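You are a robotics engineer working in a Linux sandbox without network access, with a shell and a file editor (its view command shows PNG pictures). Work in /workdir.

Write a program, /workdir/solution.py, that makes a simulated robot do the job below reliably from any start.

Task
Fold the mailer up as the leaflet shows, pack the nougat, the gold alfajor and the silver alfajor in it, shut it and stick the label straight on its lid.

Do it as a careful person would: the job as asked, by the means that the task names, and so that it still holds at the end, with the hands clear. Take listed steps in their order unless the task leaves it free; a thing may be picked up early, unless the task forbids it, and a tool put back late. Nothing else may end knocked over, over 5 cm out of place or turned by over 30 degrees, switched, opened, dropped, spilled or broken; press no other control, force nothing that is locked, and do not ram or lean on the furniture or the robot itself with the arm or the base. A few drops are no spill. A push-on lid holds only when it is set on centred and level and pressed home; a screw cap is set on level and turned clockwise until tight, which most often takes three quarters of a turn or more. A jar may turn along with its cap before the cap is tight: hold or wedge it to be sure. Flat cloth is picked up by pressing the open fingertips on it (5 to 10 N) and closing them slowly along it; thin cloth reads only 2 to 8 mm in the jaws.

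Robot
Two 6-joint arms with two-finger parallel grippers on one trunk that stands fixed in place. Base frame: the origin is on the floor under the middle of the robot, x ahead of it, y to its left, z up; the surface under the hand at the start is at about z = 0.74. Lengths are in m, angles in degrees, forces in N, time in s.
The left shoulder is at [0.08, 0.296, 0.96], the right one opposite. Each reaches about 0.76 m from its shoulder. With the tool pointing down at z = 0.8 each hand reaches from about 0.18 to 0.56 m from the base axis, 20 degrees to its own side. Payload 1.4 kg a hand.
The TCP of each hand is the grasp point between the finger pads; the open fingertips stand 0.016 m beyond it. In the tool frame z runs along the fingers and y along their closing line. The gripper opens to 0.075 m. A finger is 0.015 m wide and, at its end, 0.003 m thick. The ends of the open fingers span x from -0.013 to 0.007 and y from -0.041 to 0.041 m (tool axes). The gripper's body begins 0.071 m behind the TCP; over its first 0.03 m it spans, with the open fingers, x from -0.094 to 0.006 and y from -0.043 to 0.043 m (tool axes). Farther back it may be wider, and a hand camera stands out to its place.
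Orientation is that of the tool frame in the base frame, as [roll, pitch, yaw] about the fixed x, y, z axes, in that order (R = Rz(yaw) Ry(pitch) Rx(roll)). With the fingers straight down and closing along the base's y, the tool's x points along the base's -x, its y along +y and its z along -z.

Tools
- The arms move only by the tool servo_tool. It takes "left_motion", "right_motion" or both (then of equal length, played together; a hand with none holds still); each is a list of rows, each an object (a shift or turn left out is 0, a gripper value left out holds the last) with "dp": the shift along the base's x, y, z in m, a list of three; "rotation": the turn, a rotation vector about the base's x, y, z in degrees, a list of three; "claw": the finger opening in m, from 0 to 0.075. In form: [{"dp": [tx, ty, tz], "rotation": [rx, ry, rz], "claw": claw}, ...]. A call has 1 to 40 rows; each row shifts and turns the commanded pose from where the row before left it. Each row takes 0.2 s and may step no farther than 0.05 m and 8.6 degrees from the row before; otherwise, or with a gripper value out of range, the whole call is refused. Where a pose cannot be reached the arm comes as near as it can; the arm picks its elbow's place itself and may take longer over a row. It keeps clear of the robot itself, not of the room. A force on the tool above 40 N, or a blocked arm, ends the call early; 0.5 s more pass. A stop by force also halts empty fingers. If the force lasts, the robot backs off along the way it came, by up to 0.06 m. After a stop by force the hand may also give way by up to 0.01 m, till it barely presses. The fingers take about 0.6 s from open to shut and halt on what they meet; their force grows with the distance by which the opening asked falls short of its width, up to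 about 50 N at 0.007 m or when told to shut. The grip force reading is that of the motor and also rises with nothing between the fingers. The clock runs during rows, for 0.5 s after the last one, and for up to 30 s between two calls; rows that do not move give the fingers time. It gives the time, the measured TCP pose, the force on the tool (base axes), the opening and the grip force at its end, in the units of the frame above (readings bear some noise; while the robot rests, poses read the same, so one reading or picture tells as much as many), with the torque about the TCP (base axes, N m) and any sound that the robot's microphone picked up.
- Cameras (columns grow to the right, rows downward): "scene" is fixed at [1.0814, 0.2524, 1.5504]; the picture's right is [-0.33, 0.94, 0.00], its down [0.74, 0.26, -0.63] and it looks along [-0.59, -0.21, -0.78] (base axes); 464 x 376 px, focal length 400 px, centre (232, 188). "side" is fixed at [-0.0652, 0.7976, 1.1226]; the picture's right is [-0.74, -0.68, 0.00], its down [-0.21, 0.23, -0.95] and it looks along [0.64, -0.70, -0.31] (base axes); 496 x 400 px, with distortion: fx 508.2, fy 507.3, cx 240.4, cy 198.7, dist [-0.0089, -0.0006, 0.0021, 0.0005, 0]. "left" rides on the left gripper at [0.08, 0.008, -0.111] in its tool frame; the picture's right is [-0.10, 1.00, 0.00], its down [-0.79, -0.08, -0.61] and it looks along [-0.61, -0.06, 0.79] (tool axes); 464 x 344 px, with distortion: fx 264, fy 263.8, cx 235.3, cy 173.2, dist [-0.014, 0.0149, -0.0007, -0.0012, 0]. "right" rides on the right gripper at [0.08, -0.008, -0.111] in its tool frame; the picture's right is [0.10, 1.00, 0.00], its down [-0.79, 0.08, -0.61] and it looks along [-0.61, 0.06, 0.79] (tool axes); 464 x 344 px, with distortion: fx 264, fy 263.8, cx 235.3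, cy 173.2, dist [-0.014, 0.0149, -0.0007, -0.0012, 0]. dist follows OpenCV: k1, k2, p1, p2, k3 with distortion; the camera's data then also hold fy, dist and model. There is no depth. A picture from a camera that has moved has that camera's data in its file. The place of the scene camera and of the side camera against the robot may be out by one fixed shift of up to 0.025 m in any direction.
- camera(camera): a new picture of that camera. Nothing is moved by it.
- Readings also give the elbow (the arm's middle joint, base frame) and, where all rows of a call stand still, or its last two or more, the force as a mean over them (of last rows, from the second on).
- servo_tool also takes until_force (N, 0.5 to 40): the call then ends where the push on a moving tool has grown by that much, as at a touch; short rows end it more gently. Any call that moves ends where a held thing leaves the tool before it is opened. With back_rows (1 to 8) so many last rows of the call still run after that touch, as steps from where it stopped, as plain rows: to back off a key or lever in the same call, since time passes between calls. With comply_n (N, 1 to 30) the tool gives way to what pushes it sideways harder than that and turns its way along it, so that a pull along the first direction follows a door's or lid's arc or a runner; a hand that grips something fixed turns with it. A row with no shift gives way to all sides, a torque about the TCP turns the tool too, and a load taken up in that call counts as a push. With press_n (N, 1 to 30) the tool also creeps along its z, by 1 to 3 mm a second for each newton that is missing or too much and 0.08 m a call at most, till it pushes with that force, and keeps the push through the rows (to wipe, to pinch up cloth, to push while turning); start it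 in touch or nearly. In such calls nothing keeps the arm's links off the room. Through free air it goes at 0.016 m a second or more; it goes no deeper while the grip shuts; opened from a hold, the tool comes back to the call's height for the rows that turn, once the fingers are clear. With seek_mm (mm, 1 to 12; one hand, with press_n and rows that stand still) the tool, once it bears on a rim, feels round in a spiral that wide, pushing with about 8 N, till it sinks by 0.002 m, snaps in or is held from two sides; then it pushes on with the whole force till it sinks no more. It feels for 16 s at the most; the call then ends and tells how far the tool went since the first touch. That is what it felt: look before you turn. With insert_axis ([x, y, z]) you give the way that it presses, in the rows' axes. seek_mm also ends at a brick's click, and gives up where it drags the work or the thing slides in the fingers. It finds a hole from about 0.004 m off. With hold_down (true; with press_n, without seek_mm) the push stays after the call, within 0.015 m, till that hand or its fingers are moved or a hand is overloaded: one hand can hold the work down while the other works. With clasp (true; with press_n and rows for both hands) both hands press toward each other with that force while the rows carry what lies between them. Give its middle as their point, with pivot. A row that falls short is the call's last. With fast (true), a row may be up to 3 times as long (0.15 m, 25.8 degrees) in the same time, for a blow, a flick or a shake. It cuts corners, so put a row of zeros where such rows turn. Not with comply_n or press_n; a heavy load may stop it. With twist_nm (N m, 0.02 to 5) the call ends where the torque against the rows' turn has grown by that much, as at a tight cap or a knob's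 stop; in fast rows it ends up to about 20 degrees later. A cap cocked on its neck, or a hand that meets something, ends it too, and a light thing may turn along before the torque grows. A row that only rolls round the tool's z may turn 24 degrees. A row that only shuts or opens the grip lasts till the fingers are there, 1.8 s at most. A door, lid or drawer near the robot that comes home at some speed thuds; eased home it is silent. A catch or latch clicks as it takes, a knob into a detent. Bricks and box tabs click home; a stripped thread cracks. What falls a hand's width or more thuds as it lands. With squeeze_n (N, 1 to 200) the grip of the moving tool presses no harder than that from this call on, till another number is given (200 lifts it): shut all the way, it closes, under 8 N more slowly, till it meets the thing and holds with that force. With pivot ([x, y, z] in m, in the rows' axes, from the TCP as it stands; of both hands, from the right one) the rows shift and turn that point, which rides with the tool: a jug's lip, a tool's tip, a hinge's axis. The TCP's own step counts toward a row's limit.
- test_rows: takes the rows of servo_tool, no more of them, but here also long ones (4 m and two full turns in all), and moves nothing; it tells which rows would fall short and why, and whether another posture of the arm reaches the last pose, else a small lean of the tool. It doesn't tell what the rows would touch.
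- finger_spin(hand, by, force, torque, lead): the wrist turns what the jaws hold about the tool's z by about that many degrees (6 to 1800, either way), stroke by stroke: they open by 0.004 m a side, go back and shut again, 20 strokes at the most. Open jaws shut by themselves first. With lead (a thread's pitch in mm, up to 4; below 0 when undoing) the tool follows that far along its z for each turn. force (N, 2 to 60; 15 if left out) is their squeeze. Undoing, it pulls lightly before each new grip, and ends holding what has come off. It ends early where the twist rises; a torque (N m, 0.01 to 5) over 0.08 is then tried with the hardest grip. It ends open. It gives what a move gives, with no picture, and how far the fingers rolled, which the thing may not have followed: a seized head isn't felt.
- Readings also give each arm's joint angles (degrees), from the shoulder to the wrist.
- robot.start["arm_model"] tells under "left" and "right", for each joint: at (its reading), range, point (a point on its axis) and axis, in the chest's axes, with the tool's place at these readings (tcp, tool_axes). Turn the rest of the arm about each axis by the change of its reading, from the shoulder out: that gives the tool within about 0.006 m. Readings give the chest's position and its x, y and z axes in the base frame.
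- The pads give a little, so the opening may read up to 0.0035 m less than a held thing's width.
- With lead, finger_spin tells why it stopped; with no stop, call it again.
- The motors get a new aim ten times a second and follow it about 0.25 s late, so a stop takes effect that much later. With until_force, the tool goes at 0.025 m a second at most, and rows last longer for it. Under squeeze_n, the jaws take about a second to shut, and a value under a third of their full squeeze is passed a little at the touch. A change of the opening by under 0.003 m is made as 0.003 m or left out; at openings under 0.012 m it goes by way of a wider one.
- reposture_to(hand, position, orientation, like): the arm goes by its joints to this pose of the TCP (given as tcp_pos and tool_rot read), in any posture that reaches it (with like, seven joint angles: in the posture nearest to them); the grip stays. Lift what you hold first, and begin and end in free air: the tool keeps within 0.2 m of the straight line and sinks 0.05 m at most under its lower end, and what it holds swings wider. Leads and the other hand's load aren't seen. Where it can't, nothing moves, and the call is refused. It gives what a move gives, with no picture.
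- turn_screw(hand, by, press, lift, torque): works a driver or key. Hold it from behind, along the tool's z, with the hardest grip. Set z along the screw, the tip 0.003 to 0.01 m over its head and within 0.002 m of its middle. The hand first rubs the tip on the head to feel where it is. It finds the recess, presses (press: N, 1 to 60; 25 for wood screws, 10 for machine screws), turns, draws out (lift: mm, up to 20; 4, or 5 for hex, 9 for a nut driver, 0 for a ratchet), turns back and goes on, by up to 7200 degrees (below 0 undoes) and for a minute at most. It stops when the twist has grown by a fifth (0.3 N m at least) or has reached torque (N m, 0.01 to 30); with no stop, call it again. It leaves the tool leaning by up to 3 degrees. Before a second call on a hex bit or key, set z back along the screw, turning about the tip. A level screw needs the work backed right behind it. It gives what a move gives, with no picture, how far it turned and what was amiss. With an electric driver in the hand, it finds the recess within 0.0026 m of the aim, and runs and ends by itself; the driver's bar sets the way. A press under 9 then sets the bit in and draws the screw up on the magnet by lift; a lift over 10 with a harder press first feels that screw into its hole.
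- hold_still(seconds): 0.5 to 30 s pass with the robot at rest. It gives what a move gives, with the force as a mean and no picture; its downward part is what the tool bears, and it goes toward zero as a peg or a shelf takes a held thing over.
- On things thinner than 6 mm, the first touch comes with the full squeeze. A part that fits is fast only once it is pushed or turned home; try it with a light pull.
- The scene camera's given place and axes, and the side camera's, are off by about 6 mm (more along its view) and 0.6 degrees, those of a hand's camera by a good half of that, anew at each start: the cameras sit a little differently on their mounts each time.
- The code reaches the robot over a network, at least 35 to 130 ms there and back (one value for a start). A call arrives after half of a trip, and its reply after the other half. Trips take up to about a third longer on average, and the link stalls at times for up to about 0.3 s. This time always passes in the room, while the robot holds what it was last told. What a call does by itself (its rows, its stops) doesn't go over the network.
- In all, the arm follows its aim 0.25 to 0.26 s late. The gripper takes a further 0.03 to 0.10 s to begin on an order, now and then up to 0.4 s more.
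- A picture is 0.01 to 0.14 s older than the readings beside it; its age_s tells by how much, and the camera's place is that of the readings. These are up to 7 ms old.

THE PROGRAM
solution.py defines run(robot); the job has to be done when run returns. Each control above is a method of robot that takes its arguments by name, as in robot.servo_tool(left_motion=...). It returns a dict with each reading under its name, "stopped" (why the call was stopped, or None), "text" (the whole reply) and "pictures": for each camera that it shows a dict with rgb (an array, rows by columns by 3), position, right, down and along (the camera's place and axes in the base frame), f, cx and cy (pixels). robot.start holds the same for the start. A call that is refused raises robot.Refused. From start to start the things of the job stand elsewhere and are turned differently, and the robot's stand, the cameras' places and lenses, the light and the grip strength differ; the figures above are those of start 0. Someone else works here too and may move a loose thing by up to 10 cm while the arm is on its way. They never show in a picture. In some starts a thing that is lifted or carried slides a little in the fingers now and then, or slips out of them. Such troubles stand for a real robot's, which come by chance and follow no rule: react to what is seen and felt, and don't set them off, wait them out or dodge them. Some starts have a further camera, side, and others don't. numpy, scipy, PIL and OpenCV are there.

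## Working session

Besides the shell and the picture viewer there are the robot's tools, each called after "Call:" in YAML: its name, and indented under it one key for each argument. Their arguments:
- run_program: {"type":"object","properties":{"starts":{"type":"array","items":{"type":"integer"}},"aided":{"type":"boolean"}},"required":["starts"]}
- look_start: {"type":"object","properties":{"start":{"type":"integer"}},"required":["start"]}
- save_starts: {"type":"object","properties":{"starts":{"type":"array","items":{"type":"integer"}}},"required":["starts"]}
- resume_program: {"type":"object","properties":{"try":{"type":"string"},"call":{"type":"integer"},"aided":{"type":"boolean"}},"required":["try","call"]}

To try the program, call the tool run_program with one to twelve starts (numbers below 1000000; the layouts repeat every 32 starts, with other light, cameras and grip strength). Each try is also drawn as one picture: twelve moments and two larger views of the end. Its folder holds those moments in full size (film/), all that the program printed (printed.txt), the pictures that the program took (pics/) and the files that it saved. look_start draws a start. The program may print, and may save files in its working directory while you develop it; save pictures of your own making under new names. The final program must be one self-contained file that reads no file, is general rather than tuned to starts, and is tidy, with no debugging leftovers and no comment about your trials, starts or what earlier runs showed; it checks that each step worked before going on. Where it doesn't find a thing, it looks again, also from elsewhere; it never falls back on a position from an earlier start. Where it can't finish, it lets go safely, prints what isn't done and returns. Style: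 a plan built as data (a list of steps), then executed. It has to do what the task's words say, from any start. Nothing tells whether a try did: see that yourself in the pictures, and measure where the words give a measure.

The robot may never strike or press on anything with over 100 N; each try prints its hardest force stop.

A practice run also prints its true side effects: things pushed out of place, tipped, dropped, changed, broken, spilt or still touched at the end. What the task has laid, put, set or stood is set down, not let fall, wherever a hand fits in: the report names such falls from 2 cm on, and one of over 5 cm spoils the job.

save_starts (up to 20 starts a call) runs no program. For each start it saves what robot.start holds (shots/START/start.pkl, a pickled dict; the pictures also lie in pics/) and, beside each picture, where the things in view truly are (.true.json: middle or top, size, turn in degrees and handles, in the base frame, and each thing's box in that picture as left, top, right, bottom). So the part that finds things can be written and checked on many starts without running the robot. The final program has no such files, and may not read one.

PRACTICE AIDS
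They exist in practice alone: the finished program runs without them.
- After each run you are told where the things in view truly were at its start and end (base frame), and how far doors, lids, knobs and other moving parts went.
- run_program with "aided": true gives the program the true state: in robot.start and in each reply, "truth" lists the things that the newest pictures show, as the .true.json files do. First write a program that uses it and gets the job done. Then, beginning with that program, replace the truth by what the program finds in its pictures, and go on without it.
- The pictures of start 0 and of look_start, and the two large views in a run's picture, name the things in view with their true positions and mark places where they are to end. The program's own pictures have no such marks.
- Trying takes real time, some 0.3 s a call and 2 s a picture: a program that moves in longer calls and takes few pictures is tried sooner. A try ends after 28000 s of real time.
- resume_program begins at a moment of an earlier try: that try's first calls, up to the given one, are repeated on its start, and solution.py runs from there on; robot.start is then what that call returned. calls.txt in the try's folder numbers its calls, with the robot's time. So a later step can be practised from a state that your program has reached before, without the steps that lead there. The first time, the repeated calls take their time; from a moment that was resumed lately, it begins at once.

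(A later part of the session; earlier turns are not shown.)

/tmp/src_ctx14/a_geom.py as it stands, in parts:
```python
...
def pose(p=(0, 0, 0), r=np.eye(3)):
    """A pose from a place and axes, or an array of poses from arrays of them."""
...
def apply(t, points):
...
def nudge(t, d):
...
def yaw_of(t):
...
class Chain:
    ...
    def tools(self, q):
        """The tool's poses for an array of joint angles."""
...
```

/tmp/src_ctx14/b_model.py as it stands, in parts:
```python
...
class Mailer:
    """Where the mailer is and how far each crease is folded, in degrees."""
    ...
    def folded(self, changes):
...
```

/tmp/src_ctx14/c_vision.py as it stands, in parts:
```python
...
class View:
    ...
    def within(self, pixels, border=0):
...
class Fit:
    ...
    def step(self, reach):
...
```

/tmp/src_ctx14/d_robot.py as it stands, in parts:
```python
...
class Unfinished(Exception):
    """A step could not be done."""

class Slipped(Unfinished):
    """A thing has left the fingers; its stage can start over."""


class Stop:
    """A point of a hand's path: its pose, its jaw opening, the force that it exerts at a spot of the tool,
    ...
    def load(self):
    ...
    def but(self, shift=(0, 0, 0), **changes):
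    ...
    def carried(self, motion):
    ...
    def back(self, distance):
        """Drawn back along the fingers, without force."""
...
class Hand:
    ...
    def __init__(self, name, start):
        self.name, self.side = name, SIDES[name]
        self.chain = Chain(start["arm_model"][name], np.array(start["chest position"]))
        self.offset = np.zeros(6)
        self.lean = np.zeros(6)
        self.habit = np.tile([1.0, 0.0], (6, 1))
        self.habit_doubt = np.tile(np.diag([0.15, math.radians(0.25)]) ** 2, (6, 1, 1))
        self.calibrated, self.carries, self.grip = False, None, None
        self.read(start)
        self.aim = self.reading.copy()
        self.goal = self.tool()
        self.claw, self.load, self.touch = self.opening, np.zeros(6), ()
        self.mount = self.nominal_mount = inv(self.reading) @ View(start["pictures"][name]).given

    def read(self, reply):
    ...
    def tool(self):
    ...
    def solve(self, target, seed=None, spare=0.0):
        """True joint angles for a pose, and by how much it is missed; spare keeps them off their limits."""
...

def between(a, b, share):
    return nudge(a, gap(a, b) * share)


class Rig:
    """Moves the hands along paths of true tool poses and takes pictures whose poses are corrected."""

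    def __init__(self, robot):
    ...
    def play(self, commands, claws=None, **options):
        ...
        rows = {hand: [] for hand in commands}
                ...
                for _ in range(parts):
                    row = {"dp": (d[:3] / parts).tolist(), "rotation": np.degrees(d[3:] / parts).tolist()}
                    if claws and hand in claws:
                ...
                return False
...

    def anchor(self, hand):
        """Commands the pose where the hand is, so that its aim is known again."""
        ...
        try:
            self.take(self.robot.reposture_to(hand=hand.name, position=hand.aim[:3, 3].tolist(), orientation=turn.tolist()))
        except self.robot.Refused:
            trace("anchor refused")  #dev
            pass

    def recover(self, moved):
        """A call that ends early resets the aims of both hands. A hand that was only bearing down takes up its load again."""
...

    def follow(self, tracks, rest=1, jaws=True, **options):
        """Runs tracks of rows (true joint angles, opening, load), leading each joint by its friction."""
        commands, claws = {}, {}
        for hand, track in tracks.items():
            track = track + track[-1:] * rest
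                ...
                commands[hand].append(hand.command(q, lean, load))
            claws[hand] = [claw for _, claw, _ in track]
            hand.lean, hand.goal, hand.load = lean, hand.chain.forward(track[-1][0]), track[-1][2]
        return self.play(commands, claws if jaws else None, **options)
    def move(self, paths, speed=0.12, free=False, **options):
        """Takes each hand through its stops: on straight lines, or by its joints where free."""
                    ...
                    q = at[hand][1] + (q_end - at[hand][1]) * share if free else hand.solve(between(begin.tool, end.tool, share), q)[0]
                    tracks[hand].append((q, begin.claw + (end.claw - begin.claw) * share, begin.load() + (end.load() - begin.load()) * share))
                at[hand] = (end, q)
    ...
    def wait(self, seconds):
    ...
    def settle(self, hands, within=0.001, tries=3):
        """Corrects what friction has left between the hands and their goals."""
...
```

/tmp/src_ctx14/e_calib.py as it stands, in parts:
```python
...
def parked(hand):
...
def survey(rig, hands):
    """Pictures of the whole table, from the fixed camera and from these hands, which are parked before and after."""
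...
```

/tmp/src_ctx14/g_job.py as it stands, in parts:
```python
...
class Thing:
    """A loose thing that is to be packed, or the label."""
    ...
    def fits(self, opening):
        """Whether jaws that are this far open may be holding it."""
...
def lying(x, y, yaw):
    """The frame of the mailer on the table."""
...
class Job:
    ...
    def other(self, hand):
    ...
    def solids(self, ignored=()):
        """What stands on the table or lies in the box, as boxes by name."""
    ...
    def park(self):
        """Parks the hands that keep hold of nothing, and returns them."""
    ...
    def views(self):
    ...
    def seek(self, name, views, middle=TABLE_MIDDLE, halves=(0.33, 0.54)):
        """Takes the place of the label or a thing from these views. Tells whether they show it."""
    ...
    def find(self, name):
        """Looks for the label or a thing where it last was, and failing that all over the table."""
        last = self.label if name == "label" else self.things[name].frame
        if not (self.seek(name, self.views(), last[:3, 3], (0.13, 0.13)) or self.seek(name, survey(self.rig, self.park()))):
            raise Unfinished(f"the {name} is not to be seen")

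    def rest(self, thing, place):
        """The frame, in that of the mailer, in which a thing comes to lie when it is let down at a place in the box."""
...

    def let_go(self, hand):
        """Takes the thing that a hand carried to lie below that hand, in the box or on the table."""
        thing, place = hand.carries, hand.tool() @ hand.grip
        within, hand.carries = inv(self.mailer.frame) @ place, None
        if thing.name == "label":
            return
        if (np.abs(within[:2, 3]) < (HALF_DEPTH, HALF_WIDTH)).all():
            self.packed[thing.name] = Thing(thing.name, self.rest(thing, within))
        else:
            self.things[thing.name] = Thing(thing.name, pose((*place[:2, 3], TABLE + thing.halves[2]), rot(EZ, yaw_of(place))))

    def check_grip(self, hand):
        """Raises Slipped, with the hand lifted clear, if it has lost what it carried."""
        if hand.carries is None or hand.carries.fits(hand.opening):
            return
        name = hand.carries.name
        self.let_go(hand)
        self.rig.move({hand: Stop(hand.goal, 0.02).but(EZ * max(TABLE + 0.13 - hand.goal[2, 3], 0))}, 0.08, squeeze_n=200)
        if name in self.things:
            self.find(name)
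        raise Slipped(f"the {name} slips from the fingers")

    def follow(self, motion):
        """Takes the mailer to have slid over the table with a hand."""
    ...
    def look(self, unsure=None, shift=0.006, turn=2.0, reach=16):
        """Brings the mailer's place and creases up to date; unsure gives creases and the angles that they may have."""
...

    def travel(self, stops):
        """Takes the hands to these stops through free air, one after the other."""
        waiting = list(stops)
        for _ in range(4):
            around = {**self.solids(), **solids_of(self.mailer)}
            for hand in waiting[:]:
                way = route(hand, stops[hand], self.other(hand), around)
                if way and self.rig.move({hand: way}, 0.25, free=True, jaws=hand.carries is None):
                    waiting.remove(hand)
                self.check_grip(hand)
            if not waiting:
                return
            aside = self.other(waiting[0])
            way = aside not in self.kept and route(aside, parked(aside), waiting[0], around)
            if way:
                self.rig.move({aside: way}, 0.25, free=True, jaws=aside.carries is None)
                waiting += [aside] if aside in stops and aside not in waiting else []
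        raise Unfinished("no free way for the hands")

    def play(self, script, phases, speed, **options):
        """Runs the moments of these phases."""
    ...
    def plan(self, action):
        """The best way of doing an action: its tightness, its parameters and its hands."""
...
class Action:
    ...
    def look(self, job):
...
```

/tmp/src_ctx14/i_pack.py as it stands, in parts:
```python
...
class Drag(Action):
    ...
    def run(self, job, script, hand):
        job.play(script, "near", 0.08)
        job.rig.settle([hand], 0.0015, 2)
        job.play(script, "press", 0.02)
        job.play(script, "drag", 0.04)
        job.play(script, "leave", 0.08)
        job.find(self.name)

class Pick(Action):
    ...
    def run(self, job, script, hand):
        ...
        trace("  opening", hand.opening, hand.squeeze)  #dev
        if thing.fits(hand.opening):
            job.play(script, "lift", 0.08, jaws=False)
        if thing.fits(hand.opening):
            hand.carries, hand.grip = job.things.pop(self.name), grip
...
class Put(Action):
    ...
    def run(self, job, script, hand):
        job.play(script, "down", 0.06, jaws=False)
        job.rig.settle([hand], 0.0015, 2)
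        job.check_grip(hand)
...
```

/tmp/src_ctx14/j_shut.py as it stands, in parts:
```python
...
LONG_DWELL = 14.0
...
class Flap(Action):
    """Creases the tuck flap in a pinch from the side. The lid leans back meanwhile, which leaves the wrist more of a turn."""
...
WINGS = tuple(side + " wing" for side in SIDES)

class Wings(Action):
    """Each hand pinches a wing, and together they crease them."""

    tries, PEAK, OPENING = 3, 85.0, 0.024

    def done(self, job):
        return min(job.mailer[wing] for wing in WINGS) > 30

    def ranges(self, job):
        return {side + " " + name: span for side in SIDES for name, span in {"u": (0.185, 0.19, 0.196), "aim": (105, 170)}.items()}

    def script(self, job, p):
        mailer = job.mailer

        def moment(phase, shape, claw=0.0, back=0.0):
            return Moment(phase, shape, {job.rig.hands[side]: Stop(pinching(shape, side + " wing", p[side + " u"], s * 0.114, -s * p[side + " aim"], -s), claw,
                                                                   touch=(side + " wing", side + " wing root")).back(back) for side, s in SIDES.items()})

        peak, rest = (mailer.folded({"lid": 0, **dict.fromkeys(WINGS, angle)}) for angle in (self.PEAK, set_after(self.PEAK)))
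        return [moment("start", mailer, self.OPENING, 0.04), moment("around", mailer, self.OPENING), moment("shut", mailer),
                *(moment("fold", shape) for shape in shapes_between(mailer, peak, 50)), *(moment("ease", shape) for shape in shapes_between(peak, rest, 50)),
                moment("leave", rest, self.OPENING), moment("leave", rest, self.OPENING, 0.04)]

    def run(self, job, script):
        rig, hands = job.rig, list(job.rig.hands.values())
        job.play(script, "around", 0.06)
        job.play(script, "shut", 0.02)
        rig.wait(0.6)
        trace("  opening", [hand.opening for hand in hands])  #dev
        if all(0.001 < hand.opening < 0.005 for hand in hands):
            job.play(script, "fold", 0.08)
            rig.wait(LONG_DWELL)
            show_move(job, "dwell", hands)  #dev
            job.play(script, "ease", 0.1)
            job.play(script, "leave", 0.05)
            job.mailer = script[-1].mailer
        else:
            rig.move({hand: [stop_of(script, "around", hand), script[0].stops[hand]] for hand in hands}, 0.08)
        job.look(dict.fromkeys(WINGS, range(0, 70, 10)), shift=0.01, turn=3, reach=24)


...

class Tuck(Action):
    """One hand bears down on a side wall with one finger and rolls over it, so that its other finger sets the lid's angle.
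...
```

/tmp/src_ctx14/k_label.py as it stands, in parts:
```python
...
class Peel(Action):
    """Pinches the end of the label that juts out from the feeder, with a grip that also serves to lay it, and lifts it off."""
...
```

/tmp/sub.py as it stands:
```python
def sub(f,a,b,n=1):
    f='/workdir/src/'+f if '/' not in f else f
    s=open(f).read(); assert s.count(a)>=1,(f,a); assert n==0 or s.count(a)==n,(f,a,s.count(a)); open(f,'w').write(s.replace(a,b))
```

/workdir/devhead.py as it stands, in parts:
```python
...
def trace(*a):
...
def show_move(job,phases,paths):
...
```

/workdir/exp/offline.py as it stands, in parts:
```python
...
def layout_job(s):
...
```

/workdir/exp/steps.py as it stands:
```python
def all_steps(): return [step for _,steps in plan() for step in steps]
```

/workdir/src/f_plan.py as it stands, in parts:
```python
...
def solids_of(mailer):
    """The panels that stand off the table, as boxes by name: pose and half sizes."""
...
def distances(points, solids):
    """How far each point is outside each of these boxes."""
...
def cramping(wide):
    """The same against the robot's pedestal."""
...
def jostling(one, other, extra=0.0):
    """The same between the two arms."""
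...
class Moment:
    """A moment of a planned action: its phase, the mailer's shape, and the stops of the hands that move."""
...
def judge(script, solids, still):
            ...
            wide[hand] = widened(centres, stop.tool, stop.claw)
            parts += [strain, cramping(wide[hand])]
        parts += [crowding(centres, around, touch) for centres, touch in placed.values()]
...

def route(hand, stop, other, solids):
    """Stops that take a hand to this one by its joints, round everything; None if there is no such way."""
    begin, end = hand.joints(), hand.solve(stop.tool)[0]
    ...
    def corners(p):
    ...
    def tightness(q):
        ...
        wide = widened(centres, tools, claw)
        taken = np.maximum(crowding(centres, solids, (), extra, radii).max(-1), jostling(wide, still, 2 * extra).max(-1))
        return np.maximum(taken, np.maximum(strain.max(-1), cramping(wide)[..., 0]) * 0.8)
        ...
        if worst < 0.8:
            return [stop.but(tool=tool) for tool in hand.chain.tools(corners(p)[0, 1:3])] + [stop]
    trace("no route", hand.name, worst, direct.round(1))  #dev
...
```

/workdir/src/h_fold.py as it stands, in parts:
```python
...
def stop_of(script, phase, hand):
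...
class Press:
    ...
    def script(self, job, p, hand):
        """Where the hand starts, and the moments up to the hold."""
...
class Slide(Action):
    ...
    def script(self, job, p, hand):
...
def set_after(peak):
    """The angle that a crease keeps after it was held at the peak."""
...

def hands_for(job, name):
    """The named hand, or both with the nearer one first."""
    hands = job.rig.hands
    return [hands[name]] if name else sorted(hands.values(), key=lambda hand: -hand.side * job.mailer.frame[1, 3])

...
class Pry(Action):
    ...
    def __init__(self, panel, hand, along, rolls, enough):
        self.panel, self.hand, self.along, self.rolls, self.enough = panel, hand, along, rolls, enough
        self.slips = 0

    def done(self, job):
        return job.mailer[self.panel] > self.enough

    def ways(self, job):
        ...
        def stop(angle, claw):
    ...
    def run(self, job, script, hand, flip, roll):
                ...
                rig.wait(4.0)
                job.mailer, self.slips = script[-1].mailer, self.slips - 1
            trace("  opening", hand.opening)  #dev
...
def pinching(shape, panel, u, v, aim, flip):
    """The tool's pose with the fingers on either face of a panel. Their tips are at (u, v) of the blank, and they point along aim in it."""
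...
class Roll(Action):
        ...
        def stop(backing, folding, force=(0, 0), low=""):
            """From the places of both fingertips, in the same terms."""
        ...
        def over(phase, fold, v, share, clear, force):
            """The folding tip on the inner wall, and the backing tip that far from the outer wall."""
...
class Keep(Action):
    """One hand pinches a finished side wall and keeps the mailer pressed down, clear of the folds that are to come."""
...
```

```bash
cd /workdir; cat > /tmp/e1.py <<'E'
exec(open('/tmp/sub.py').read())
# --- rig: probe, adrift, late jaws
sub('d_robot.py','self.calibrated, self.carries, self.grip = False, None, None','self.calibrated, self.adrift, self.carries, self.grip = False, False, None, None')
sub('d_robot.py','''def between(a, b, share):
    return nudge(a, gap(a, b) * share)
''','''def between(a, b, share):
    return nudge(a, gap(a, b) * share)


def row_of(step):
    return {"dp": step[:3].tolist(), "rotation": np.degrees(step[3:]).tolist()}
''')
sub('d_robot.py','''row = {"dp": (d[:3] / parts).tolist(), "rotation": np.degrees(d[3:] / parts).tolist()}''','row = row_of(d / parts)')
sub('d_robot.py','''    def anchor(self, hand):''','''    def allows(self, hand, commands):
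        """Whether the robot finds that these commanded poses keep clear of itself."""
        poses = [hand.aim] + commands[::-(len(commands) // 40 + 1)][::-1]
        reply = self.robot.test_rows(**{hand.name + "_motion": [row_of(gap(*pair)) for pair in zip(poses, poses[1:])]})
        return "would meet" not in reply["text"]

    def anchor(self, hand):''')
sub('d_robot.py','''orientation=turn.tolist()))
        except self.robot.Refused:
            trace("anchor refused")  #dev
            pass
''','''orientation=turn.tolist()))
            hand.adrift = False
        except self.robot.Refused:
            trace("anchor refused")  #dev
            hand.adrift = True
''')
sub('d_robot.py','''    def follow(self, tracks, rest=1, jaws=True, **options):
        """Runs tracks of rows (true joint angles, opening, load), leading each joint by its friction."""
        commands, claws = {}, {}
''','''    def follow(self, tracks, rest=1, jaws=True, probe=False, **options):
        """Runs tracks of rows (true joint angles, opening, load), leading each joint by its friction; with probe, only if the robot allows."""
        commands, claws = {}, {}
''')
sub('d_robot.py','''            claws[hand] = [claw for _, claw, _ in track]
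''','''            if probe and not self.allows(hand, commands[hand]):
                return False
            claws[hand] = [claw for _, claw, _ in track]
''')
sub('d_robot.py','''                    tracks[hand].append((q, begin.claw + (end.claw - begin.claw) * share, begin.load() + (end.load() - begin.load()) * share))''',
'''                    claw = begin.claw + (end.claw - begin.claw) * (np.clip(2.5 * share - 1, 0, 1) if free else share)
                    tracks[hand].append((q, claw, begin.load() + (end.load() - begin.load()) * share))''')
# --- planner
sub('f_plan.py','parts += [strain, cramping(wide[hand])]','parts += [np.minimum(strain, 0.6 + 0.4 * strain), cramping(wide[hand])]')
sub('f_plan.py','''def route(hand, stop, other, solids):
    """Stops that take a hand to this one by its joints, round everything; None if there is no such way."""''',
'''def route(hand, stop, other, solids, caution=0):
    """Stops that take a hand to this one by its joints, round everything; None if there is no such way.
    Caution widens the berth that it gives the other arm."""''')
sub('f_plan.py','jostling(wide, still, 2 * extra)','jostling(wide, still, (2.5 + 2 * caution) * extra)')
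sub('f_plan.py','''            return [stop.but(tool=tool) for tool in hand.chain.tools(corners(p)[0, 1:3])] + [stop]''',
'''            first, second = hand.chain.tools(corners(p)[0, 1:3])
            return [Stop(first), stop.but(tool=second), stop]''')
sub('g_job.py','''        for _ in range(4):
            around = {**self.solids(), **solids_of(self.mailer)}
            for hand in waiting[:]:
                way = route(hand, stops[hand], self.other(hand), around)
                if way and self.rig.move({hand: way}, 0.25, free=True, jaws=hand.carries is None):
                    waiting.remove(hand)
                self.check_grip(hand)
            if not waiting:
                return
            aside = self.other(waiting[0])
            way = aside not in self.kept and route(aside, parked(aside), waiting[0], around)
            if way:
                self.rig.move({aside: way}, 0.25, free=True, jaws=aside.carries is None)
                waiting += [aside] if aside in stops and aside not in waiting else []
        raise Unfinished("no free way for the hands")
''','''        for caution in (0, 1, 1, 2, 0):
            waiting = [hand for hand in waiting if not self.go(hand, stops[hand], caution)]
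            if not waiting:
                return
            aside = self.other(waiting[0])
            if caution and aside not in self.kept and self.go(aside, parked(aside), 0):
                waiting += [aside] if aside in stops and aside not in waiting else []
        raise Unfinished("no free way for the hands")
''')
sub('g_job.py','''    def travel(self, stops):''','''    def go(self, hand, stop, caution):
        """Takes one hand to a stop through free air. Tells whether it got there."""
        rig, way = self.rig, route(hand, stop, self.other(hand), {**self.solids(), **solids_of(self.mailer)}, caution)
        there = bool(way) and rig.move({hand: way}, 0.25, free=True, probe=True, jaws=hand.carries is None)
        if there and hand.adrift:
            rig.anchor(hand)
            rig.move({hand: stop}, 0.05, jaws=False)
        self.check_grip(hand, there)
        return there

    def travel(self, stops):''')
# --- slips
sub('g_job.py','''    def let_go(self, hand):
        """Takes the thing that a hand carried to lie below that hand, in the box or on the table."""
        thing, place = hand.carries, hand.tool() @ hand.grip
        within, hand.carries = inv(self.mailer.frame) @ place, None
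        if thing.name == "label":
            return
        if (np.abs(within[:2, 3]) < (HALF_DEPTH, HALF_WIDTH)).all():
            self.packed[thing.name] = Thing(thing.name, self.rest(thing, within))
        else:
            self.things[thing.name] = Thing(thing.name, pose((*place[:2, 3], TABLE + thing.halves[2]), rot(EZ, yaw_of(place))))

    def check_grip(self, hand):
        """Raises Slipped, with the hand lifted clear, if it has lost what it carried."""
        if hand.carries is None or hand.carries.fits(hand.opening):
            return
        name = hand.carries.name
        self.let_go(hand)
        self.rig.move({hand: Stop(hand.goal, 0.02).but(EZ * max(TABLE + 0.13 - hand.goal[2, 3], 0))}, 0.08, squeeze_n=200)
        if name in self.things:
            self.find(name)
        raise Slipped(f"the {name} slips from the fingers")
''','''    def check_grip(self, hand, undisturbed=True):
        """If a hand has lost what it carried, lifts it clear, looks where the thing has got to and raises Unfinished."""
        if hand.carries and not undisturbed:
            self.rig.wait(2.0)
        if hand.carries is None or hand.carries.fits(hand.opening):
            return
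        name, place, hand.carries = hand.carries.name, hand.tool() @ hand.grip, None
        self.rig.move({hand: Stop(hand.goal, 0.02).but(EZ * max(TABLE + 0.13 - hand.goal[2, 3], 0))}, 0.08, squeeze_n=200)
        if name != "label":
            self.recover(name, inv(self.mailer.frame) @ place)
        raise Unfinished(f"the {name} slips from the fingers")

    def recover(self, name, place):
        """Finds a thing that fell from a place in the mailer's frame. If it fell over the box and is not on the table, it lies in the box."""
        self.seek(name, survey(self.rig, self.park()))
        if name in self.things and self.in_box(self.things[name].frame[:3, 3], 0):
            del self.things[name]
        if name not in self.things and self.in_box(apply(self.mailer.frame, place[:3, 3]), 0.06):
            self.packed[name] = Thing(name, pose((*place[:2, 3], -LOOKS[name].halves[2])))

    def in_box(self, point, margin):
        return (np.abs(apply(inv(self.mailer.frame), point)[:2]) < vec(HALF_DEPTH, HALF_WIDTH) + margin).all()
''')
sub('g_job.py','''        last = self.label if name == "label" else self.things[name].frame
        if not (self.seek(name, self.views(), last[:3, 3], (0.13, 0.13)) or self.seek(name, survey(self.rig, self.park()))):
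''','''        last = self.label if name == "label" else self.things[name].frame if name in self.things else None
        if not (last is not None and self.seek(name, self.views(), last[:3, 3], (0.13, 0.13)) or self.seek(name, survey(self.rig, self.park()))):
''')
sub('d_robot.py','''

class Slipped(Unfinished):
    """A thing has left the fingers; its stage can start over."""
''','')
E
python3 /tmp/e1.py
```

```text
(no output)
```

```bash
cd /workdir; cat > /tmp/e2.py <<'E'
exec(open('/tmp/sub.py').read())
sub('g_job.py','''        last = self.label if name == "label" else self.things[name].frame if name in self.things else None
        if not (last is not None and self.seek(name, self.views(), last[:3, 3], (0.13, 0.13)) or self.seek(name, survey(self.rig, self.park()))):
''','''        last = self.label if name == "label" else self.things[name].frame
        if not (self.seek(name, self.views(), last[:3, 3], (0.13, 0.13)) or self.seek(name, survey(self.rig, self.park()))):
''')
sub('g_job.py','self.recover(name, inv(self.mailer.frame) @ place)','self.retrieve(name, place[:2, 3])')
s=open('src/g_job.py').read()
a=s.index('    def recover(self, name, place):'); b=s.index('    def follow(self, motion):')
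s=s[:a]+'''    def retrieve(self, name, place):
        """Finds a thing that fell at a place. If that was over the box and it is not on the table, it lies in the box, at a height that is not counted on."""
        height = LOOKS[name].halves[2]
        self.things[name] = Thing(name, pose((*place, TABLE + height)))
        margin = 0 if self.seek(name, survey(self.rig, self.park())) else 0.06
        u, v, _ = apply(inv(self.mailer.frame), self.things[name].frame[:3, 3])
        if abs(u) < HALF_DEPTH + margin and abs(v) < HALF_WIDTH + margin:
            self.packed[name] = Thing(self.things.pop(name).name, pose((u, v, -height)))

'''+s[b:]
open('src/g_job.py','w').write(s)
# --- Put
sub('i_pack.py','''        job.rig.settle([hand], 0.0015, 2)
        job.check_grip(hand)
        job.play(script, "set", 0.03, jaws=False)
        job.let_go(hand)
''','''        job.check_grip(hand, done)
        job.rig.settle([hand], 0.0015, 2)
        job.play(script, "set", 0.03, jaws=False)
        job.packed[self.name], hand.carries = Thing(self.name, job.rest(hand.carries, inv(job.mailer.frame) @ hand.tool() @ hand.grip)), None
''')
sub('i_pack.py','''        job.play(script, "down", 0.06, jaws=False)
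''','''        done = job.play(script, "down", 0.06, jaws=False)
''')
sub('i_pack.py','''        if thing.fits(hand.opening):
            job.play(script, "lift", 0.08, jaws=False)
''','''        if thing.fits(hand.opening) and not job.play(script, "lift", 0.08, jaws=False):
            rig.wait(2.0)
''')
# --- Pry threshold, hands
sub('h_fold.py','''        self.slips = 0

    def done(self, job):
        return job.mailer[self.panel] > self.enough
''','''        self.slips = self.strokes = 0

    def done(self, job):
        return job.mailer[self.panel] > self.enough - 3 * max(self.strokes - 2, 0)
''')
sub('h_fold.py','job.mailer, self.slips = script[-1].mailer, self.slips - 1','job.mailer, self.slips, self.strokes = script[-1].mailer, self.slips - 1, self.strokes + 1')
sub('h_fold.py','''def hands_for(job, name):
    """The named hand, or both with the nearer one first."""
    hands = job.rig.hands
    return [hands[name]] if name else''','''def hands_for(job, names):
    """The named hands, or both with the nearer one first."""
    hands = job.rig.hands
    return [hands[name] for name in names.split()] if names else''')
E
python3 /tmp/e2.py; grep -n "self.hand\b" src/h_fold.py | head
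```

```text
168:        self.panel, self.hand, self.along, self.rolls, self.enough = panel, hand, along, rolls, enough
175:        return [(hand, flip, roll) for roll in self.rolls for hand in hands_for(job, self.hand) for flip in flips(job, hand, self.panel)]
247:        self.panel, self.hand, self.spot, self.aims, self.lags, self.keep = panel, hand, spot, aims, lags, keep
254:        return [(hand, flip, lag) for lag in self.lags for hand in hands_for(job, self.hand) for flip in (1, -1)]
```

```bash
cd /workdir; cat > /tmp/e3.py <<'E'
s=open('/workdir/src/j_shut.py').read()
a=s.index('class Wings(Action):'); b=s.index('class Tuck(Action):')
s=s[:a]+'''class Wings(Action):
    """Each hand pinches a wing. Together they break the lid's crease, and then each in turn creases its wing while the other gives it room."""

    tries, OPENING = 3, 0.024
    # Phase, lid, left wing, right wing.
    COURSE = [("lid", 25, 0, 0), ("left", 6, 40, 25), ("left", 6, 80, 40), ("left", 6, 110, 40), ("right", 6, 78, 70), ("right", 6, 50, 108), ("ease", 6, 58, 60)]

    def done(self, job):
        return min(job.mailer[wing] for wing in WINGS) > 35

    def ranges(self, job):
        return {side + " " + name: span for side in SIDES for name, span in {"u": (0.185, 0.19, 0.196), "aim": (100, 150)}.items()}

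    def script(self, job, p):
        mailer = job.mailer

        def moment(phase, shape, claw=0.0, back=0.0, force=NO_FORCE):
            return Moment(phase, shape, {job.rig.hands[side]: Stop(pinching(shape, side + " wing", p[side + " u"], s * 0.115, -s * p[side + " aim"], -s), claw,
                                                                   touch=(side + " wing", side + " wing root")).back(back).but(force=force) for side, s in SIDES.items()})

        course = [moment(phase, mailer.folded({"lid": lid, **dict(zip(WINGS, wings))}), force=-EZ * (phase != "ease")) for phase, lid, *wings in self.COURSE]
        return [moment("start", mailer, self.OPENING, 0.04), moment("around", mailer, self.OPENING), moment("shut", mailer), *course,
                moment("leave", course[-1].mailer, self.OPENING), moment("leave", course[-1].mailer, self.OPENING, 0.04)]

    def run(self, job, script):
        rig, hands = job.rig, list(job.rig.hands.values())
        job.play(script, "around", 0.06)
        job.play(script, "shut", 0.02)
        rig.wait(0.6)
        trace("  opening", [hand.opening for hand in hands])  #dev
        if all(0.001 < hand.opening < 0.005 for hand in hands):
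            for phase, dwell in (("lid", 1.0), ("left", LONG_DWELL), ("right", LONG_DWELL)):
                job.play(script, phase, 0.08)
                rig.wait(dwell)
            job.play(script, "ease", 0.1)
            job.play(script, "leave", 0.05)
            job.mailer = script[-1].mailer
        else:
            rig.move({hand: [stop_of(script, "around", hand), script[0].stops[hand]] for hand in hands}, 0.08)
        job.look({"lid": range(0, 16, 5), **dict.fromkeys(WINGS, range(0, 75, 8))}, shift=0.01, turn=3, reach=24)


class Enter(Action):
    """From either side, a fingertip presses the wing in while the other finger gets behind the lid.
    If the box has stayed in its place, the hands then lower the lid till the wings are well inside the walls."""

    tries, PEAK, LID = 1, 106.0, 54.0

    def done(self, job):
        return job.mailer["lid"] > 22

    def ranges(self, job):
        return {"aim": (95, 115, 135)}

    def script(self, job, p):
        mailer = job.mailer

        def moment(phase, lid, wing, force, off=0.0, behind=0.008):
            shape, stops = mailer.folded({"lid": lid, **{name: max(wing, mailer[name]) for name in WINGS}}), {}
            for side, s in SIDES.items():
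                angle, reach = math.radians(shape[side + " wing"]), np.interp(lid, (30, self.LID), (0.04, 0.032)) + 0.007 * (wing < 88)
                v = 0.0723 + reach * math.cos(angle) + CARD / 2 * math.sin(angle) + off
                fore, rear = reach * math.sin(angle), -CARD / 2 - behind
                tool = pinching(shape, "lid", 0.196, s * v, -s * p["aim"], -s) @ pose((-0.007, -s * (fore + rear) / 2, 0))
                push = force * (-s * mailer.frame[:3, 1] + lid / 90 * shape.poses()[INDEX["lid"], :3, 2])
                stops[job.rig.hands[side]] = Stop(tool, fore - rear, push, ("lid", side + " wing", side + " wing root"))
            return Moment(phase, shape, stops)

        lid = mailer["lid"]
        return [moment("start", lid, 0, 0, 0.04), moment("near", lid, 0, 0, 0.01), moment("fold", lid, 0, 0),
                moment("fold", lid, 85, 1.0), moment("fold", lid, self.PEAK, 1.6),
                *(moment("lower", angle, self.PEAK, 1.6, 0, 0) for angle in np.linspace(lid, self.LID, 5)),
                moment("leave", self.LID, 90, 0, 0.012, 0.004), moment("leave", self.LID, 90, 0, 0.04, 0.004)]

    def run(self, job, script):
        hands, before = list(job.rig.hands.values()), job.mailer
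        job.play(script, "near", 0.06)
        job.play(script, "fold", 0.04)
        job.mailer = before.folded(dict.fromkeys(WINGS, self.PEAK))
        job.look(shift=0.015, turn=4, reach=32)
        if np.linalg.norm(gap(before.frame, job.mailer.frame)[:3]) > 0.018:
            job.rig.move(script[0].stops, 0.06)
            job.mailer = Mailer(job.mailer.frame, before.angles)
        else:
            job.play(script, "lower", 0.06)
            job.rig.wait(LONG_DWELL)
            show_move(job, "dwell", hands)  #dev
            job.play(script, "leave", 0.06)
            job.mailer = job.mailer.folded({"lid": set_after(self.LID), **dict.fromkeys(WINGS, 88)})
        job.look({"lid": range(0, 50, 6)}, shift=0.01, turn=3, reach=24)
        if not self.done(job):
            job.mailer = job.mailer.folded({name: before[name] for name in WINGS})
            job.look(dict.fromkeys(WINGS, range(40, 90, 8)))


'''+s[b:]
open('/workdir/src/j_shut.py','w').write(s)
E
python3 /tmp/e3.py; cat > /tmp/scan2.py <<'E'
exec(open('/workdir/exp/offline.py').read().split("if __name__")[0])
import sys
QUIET=True
def tight(job,a):
    worst,p,way=job.plan(a); sc=a.script(job,p,*way)
    for m in sc:
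        if m.phase=='later': continue
        job.mailer=m.mailer
        for h,st in m.stops.items(): h.motor=h.solve(st.tool)[0]-h.offset; h.goal=st.tool; h.claw=float(st.claw); h.load=st.load(); h.touch=st.touch
    if isinstance(a,Keep): job.kept.append(way[0])
    return '%s %.2f'%(type(a).__name__,worst)
BOX={n:90 for n in NAMES[1:] if not(n in('lid','flap') or 'wing' in n)}
def stage(job,x,y,yaw):
    job.things={}; job.kept=[]
    class R: n=0
    job.rig.robot=R()
    job.mailer=Mailer(lying(x,y,yaw)).folded(BOX); out=[]
    out.append(tight(job,Keep("right", (-0.025, -0.015, 0), (30, 45, 55), [Flap.PEAK]))); out.append(tight(job,Flap())); job.kept=[]
    out.append(tight(job,Wings())); out.append(tight(job,Enter())); job.mailer=job.mailer.folded({'lid':33,**dict.fromkeys(WINGS,88)}); out.append(tight(job,Tuck())); out.append(tight(job,Peel()))
    return out
if __name__=='__main__':
  for s in map(int,sys.argv[1:]):
    job=layout_job(s)
    print('L',s,job.label[:2,3].round(2),round(yaw_of(job.label)),'edge %.2f'%job.corner[0])
    for x,y,yaw in ((0.425,0,-4),(0.425,0.03,-4),(0.425,0.06,-4),(0.425,0.09,-8)):
        f=job.fixtures['label feeder']; d=distances(apply(lying(x,y,yaw),(0.03,-0.083,0.02)),{'f':f})[0]
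        print('  ',x,y,yaw,'d %.3f'%d,*stage(job,x,y,yaw),flush=True)
E
(python3 /tmp/scan2.py 11 5 12 > /tmp/o1 &  python3 /tmp/scan2.py 23 18 14 > /tmp/o2; wait; cat /tmp/o1 /tmp/o2)
```

```text
L 11 [ 0.42 -0.32] 9 edge 0.21
   0.425 0 -4 d 0.165 Keep 0.67 Flap 0.28 Wings 0.74 Enter 1.70 Tuck 0.46 Peel 0.36
   0.425 0.03 -4 d 0.195 Keep 0.67 Flap 0.32 Wings 0.74 Enter 1.27 Tuck 0.46 Peel 0.65
   0.425 0.06 -4 d 0.224 Keep 0.67 Flap 0.30 Wings 0.73 Enter 1.06 Tuck 0.45 Peel 0.55
   0.425 0.09 -8 d 0.254 Keep 0.67 Flap 0.78 Wings 1.36 Enter 0.84 Tuck 0.45 Peel 0.58
L 5 [ 0.45 -0.14] -19 edge 0.24
   0.425 0 -4 d 0.003 Keep 0.67 Flap 0.28 Wings 0.25 Enter 0.52 Tuck 0.45 Peel 0.33
   0.425 0.03 -4 d 0.020 Keep 0.67 Flap 0.31 Wings 0.45 Enter 1.00 Tuck 0.46 Peel 0.19
   0.425 0.06 -4 d 0.049 Keep 0.67 Flap 0.29 Wings 0.73 Enter 0.83 Tuck 0.46 Peel 0.32
   0.425 0.09 -8 d 0.078 Keep 0.68 Flap 0.79 Wings 1.35 Enter 0.84 Tuck 0.46 Peel 0.32
L 12 [ 0.48 -0.13] 12 edge 0.24
   0.425 0 -4 d -0.002 Keep 0.67 Flap 0.28 Wings 0.25 Enter 0.49 Tuck 0.45 Peel 0.31
   0.425 0.03 -4 d 0.015 Keep 0.67 Flap 0.30 Wings 0.47 Enter 0.52 Tuck 0.45 Peel 0.24
   0.425 0.06 -4 d 0.044 Keep 0.67 Flap 0.30 Wings 0.73 Enter 1.06 Tuck 0.45 Peel 0.15
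   0.425 0.09 -8 d 0.073 Keep 0.67 Flap 0.78 Wings 1.36 Enter 0.84 Tuck 0.46 Peel 0.27
L 23 [ 0.36 -0.27] 19 edge 0.19
   0.425 0 -4 d 0.093 Keep 0.67 Flap 0.28 Wings 0.97 Enter 0.92 Tuck 0.45 Peel 1.73
   0.425 0.03 -4 d 0.123 Keep 0.67 Flap 0.30 Wings 0.89 Enter 0.92 Tuck 0.45 Peel 1.39
   0.425 0.06 -4 d 0.153 Keep 0.67 Flap 0.29 Wings 0.81 Enter 1.13 Tuck 0.45 Peel 1.33
   0.425 0.09 -8 d 0.181 Keep 0.67 Flap 0.80 Wings 1.37 Enter 0.85 Tuck 0.44 Peel 1.43
L 18 [ 0.53 -0.09] -10 edge 0.29
   0.425 0 -4 d 0.061 Keep 0.68 Flap 0.28 Wings 0.25 Enter 0.49 Tuck 0.45 Peel 0.92
   0.425 0.03 -4 d 0.066 Keep 0.67 Flap 0.30 Wings 0.44 Enter 0.51 Tuck 0.46 Peel 0.18
   0.425 0.06 -4 d 0.071 Keep 0.67 Flap 0.29 Wings 0.74 Enter 1.06 Tuck 0.46 Peel 0.15
   0.425 0.09 -8 d 0.083 Keep 0.67 Flap 0.79 Wings 1.36 Enter 0.84 Tuck 0.46 Peel 0.28
L 14 [ 0.55 -0.16] -3 edge 0.29
   0.425 0 -4 d 0.085 Keep 0.67 Flap 0.28 Wings 0.25 Enter 0.49 Tuck 0.45 Peel 0.31
   0.425 0.03 -4 d 0.095 Keep 0.67 Flap 0.32 Wings 0.46 Enter 0.51 Tuck 0.46 Peel 0.20
   0.425 0.06 -4 d 0.112 Keep 0.68 Flap 0.29 Wings 0.72 Enter 1.06 Tuck 0.46 Peel 0.20
   0.425 0.09 -8 d 0.137 Keep 0.67 Flap 0.78 Wings 1.36 Enter 0.84 Tuck 0.46 Peel 0.30
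```

```bash
cd /workdir; ls; wc -l src/*.py; cat go.sh; cat exp/drive.py; cat src/m_plan.py
```

```text
build.sh
dev.py
devhead.py
exp
go.sh
lay.py
lg.sh
mont.py
pics
runs
seq.py
shots
solution.py
src
start0
up.py
v
   190 src/a_geom.py
   143 src/b_model.py
   332 src/c_vision.py
   149 src/c_wares.py
   311 src/d_robot.py
    91 src/e_calib.py
   188 src/f_plan.py
   256 src/g_job.py
   502 src/h_fold.py
   143 src/i_pack.py
   258 src/j_shut.py
   193 src/k_label.py
    98 src/m_plan.py
  2854 total
#!/bin/bash
# go.sh UNTIL [RUN STATE] : build the driver
cd /workdir
if [ -z "$2" ]; then echo "FROM=None; UNTIL=$1" > /tmp/cfg.py; else echo "FROM=('$2','$3'); UNTIL=$1" > /tmp/cfg.py; grep -H "== saved $3 " runs/$2_start*/log.txt; fi
echo "$EXTRA" >> /tmp/cfg.py
./build.sh exp/steps.py /tmp/cfg.py exp/drive.py
FORCE=globals().get('FORCE',())
def run(robot):
    global LOG
    LOG=open('log.txt','w'); cv2.setNumThreads(1)
    STEPS=all_steps(); BEGIN=[]
    for _,steps in plan(): BEGIN+=[len(BEGIN)]*len(steps)
    if FROM is None:
        job=Job(Rig(Counted(robot))); k=0
    else:
        job=load(robot,'/workdir/runs/%s_start%d/state_%s.pkl'%(FROM[0],start_number(),FROM[1])); k=globals().get('FIRST') or int(FROM[1].rstrip('x'))
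    if globals().get('PARK'): job.park(); save(job,'parked')
    slips=0
    while k<min(UNTIL,len(STEPS)):
        WATCH[:]=[getattr(STEPS[k],'name','')]; trace('STEP',k,type(STEPS[k]).__name__)
        try:
            if k in FORCE: STEPS[k].done(job); STEPS[k].perform(job)
            execute(job,STEPS[k])
        except Unfinished as e:
            trace('UNFINISHED',k,e); print('UNFINISHED',k,type(STEPS[k]).__name__,e)
            if isinstance(e,Slipped) and slips<3: slips+=1; k=BEGIN[k]; continue
            shots(job); break
        except Exception:
            import traceback; trace(traceback.format_exc()); print(traceback.format_exc()[-700:]); shots(job); break
        k+=1; save(job,str(k))
    if k==len(STEPS): stand_clear(job); shots(job)
    print('reached',k,'sim %.0f real %.0f cpu %.0f'%(job.rig.reply['time'],time.time()-T0,time.process_time()))


# ---------------------------------------------------------------- the plan

def span(side, *values):
    return sorted(SIDES[side] * value for value in values)


def front_ear(side):
    name, spot = side + " front ear", ((-0.108, -0.102, -0.095), span(side, 0.1, 0.108, 0.118))
    return [Carry(name, None, spot, span(side, -50, 0, 20), (0, 25), {name: FULL_FOLD}, 72, Press("base", (-0.03, 0.04), (-0.2, 0.2)))]


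def back_ear(side):
    name, spot = side + " back ear", ((0.075, 0.088, 0.105), span(side, 0.095, 0.1, 0.105))
    return [Pry(name, None, (0.075, 0.085, 0.098), (56, 46, 38), 40), Carry(name, None, spot, span(side, -135, -90, -45), (22, 32), {name: FULL_FOLD}, 72)]


def back_wall(peak, enough, keep):
    """The left hand raises the back wall by its ear."""
    spot = ((0.085, 0.095, 0.105), (0.098, 0.103, 0.11))
    return [Carry("left back ear", "left", spot, (-150, -45), (0,), {"back": peak, "left back ear": 88}, enough, keep=keep)]


def packing(name, side, place):
    return [Drag(name, side), Pick(name, side), Put(name, side, place)]


def plan():
    """The job's stages in their order, each with its steps."""
    return [
        ("find the mailer and the things round it", [Calibrate(), Survey()]),
        ("draw the blank within reach", [Slide(), Calibrate()]),
        ("fold the front wall up", [Pry("front", None, (0.025, 0.04, 0.06), (48, 40, 32), 30),
                                    Carry("front", None, ((-0.1, -0.09, -0.08), (-0.06, 0.06)), (-50, 0, 50), (22, 32), {"front": FULL_FOLD}, 72)]),
        ("crease the ears", front_ear("left") + front_ear("right") + back_ear("right") + back_ear("left")),
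        ("fold the back wall up", [Hold("right", Press("base", (-0.04, 0.03), (-0.22, -0.14))), *back_wall(62, 22, False), *back_wall(91, 80, True), Release("right")]),
        ("roll the right side wall in", [Roll("right"), Release("left")]),
        ("roll the left side wall in", [Keep("right"), Roll("left"), Shift("right"), Release("right")]),
        ("pack the nougat", packing("nougat", "left", (0.004, -0.036))),
        ("pack the gold alfajor", packing("gold alfajor", "right", (0.004, 0.022))),
        ("pack the silver alfajor", packing("silver alfajor", "right", (0.004, 0.022))),
        ("crease the flap and the wings", [Keep("right", (-0.025, -0.015, 0), (30, 45, 55), [Flap.PEAK]), Shift("right"), Flap(), Release("right"), Wings()]),
        ("shut the lid", [Enter(), Tuck()]),
        ("stick the label on", [Inspect(), Peel(), Stick(), Smooth()]),
    ]


def execute(job, step):
    for _ in range(step.tries):
        if step.done(job):
            return
        step.perform(job)
    if not step.done(job):
        raise Unfinished(f"the step {type(step).__name__} did not work")


def carry_out(job, steps, tries=3):
    """Executes the steps of a stage in their order, and starts over when a thing slips from the fingers."""
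    try:
        for step in steps:
            execute(job, step)
    except Slipped:
        if tries == 1:
            raise
        carry_out(job, steps, tries - 1)


def stand_clear(job):
    """Sets down what the hands still carry, lets go of the mailer and parks the hands."""
    rig = job.rig
    for hand in rig.hands.values():
        if hand.carries:
            place = hand.carries.frame
            job.travel({hand: Stop(place @ inv(hand.grip)).but(EZ * 0.06)})
            rig.move({hand: Stop(hand.goal).but(-EZ * 0.058)}, 0.04, jaws=False)
            hand.carries = None
        if hand in job.kept or hand.goal[2, 3] < TABLE + 0.12:
            rig.move({hand: Stop(hand.goal)}, 0.05, jaws=False)
            rig.grip(hand, hand.opening + 0.012, squeeze_n=200)
            rig.move({hand: Stop(hand.goal).but(EZ * 0.07)}, 0.06)
    job.kept = []
    if job.mailer:
        job.park()


def run(robot):
    job, stages = Job(Rig(robot)), plan()
    try:
        while stages:
            carry_out(job, stages[0][1])
            stages.pop(0)
    except (Unfinished, robot.Refused) as trouble:
        print(f"Stopped, as {trouble}. Not done: {'; '.join(name for name, _ in stages)}.")
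    try:
        stand_clear(job)
    except (Unfinished, robot.Refused) as trouble:
        print(f"The hands are not parked, as {trouble}.")
```

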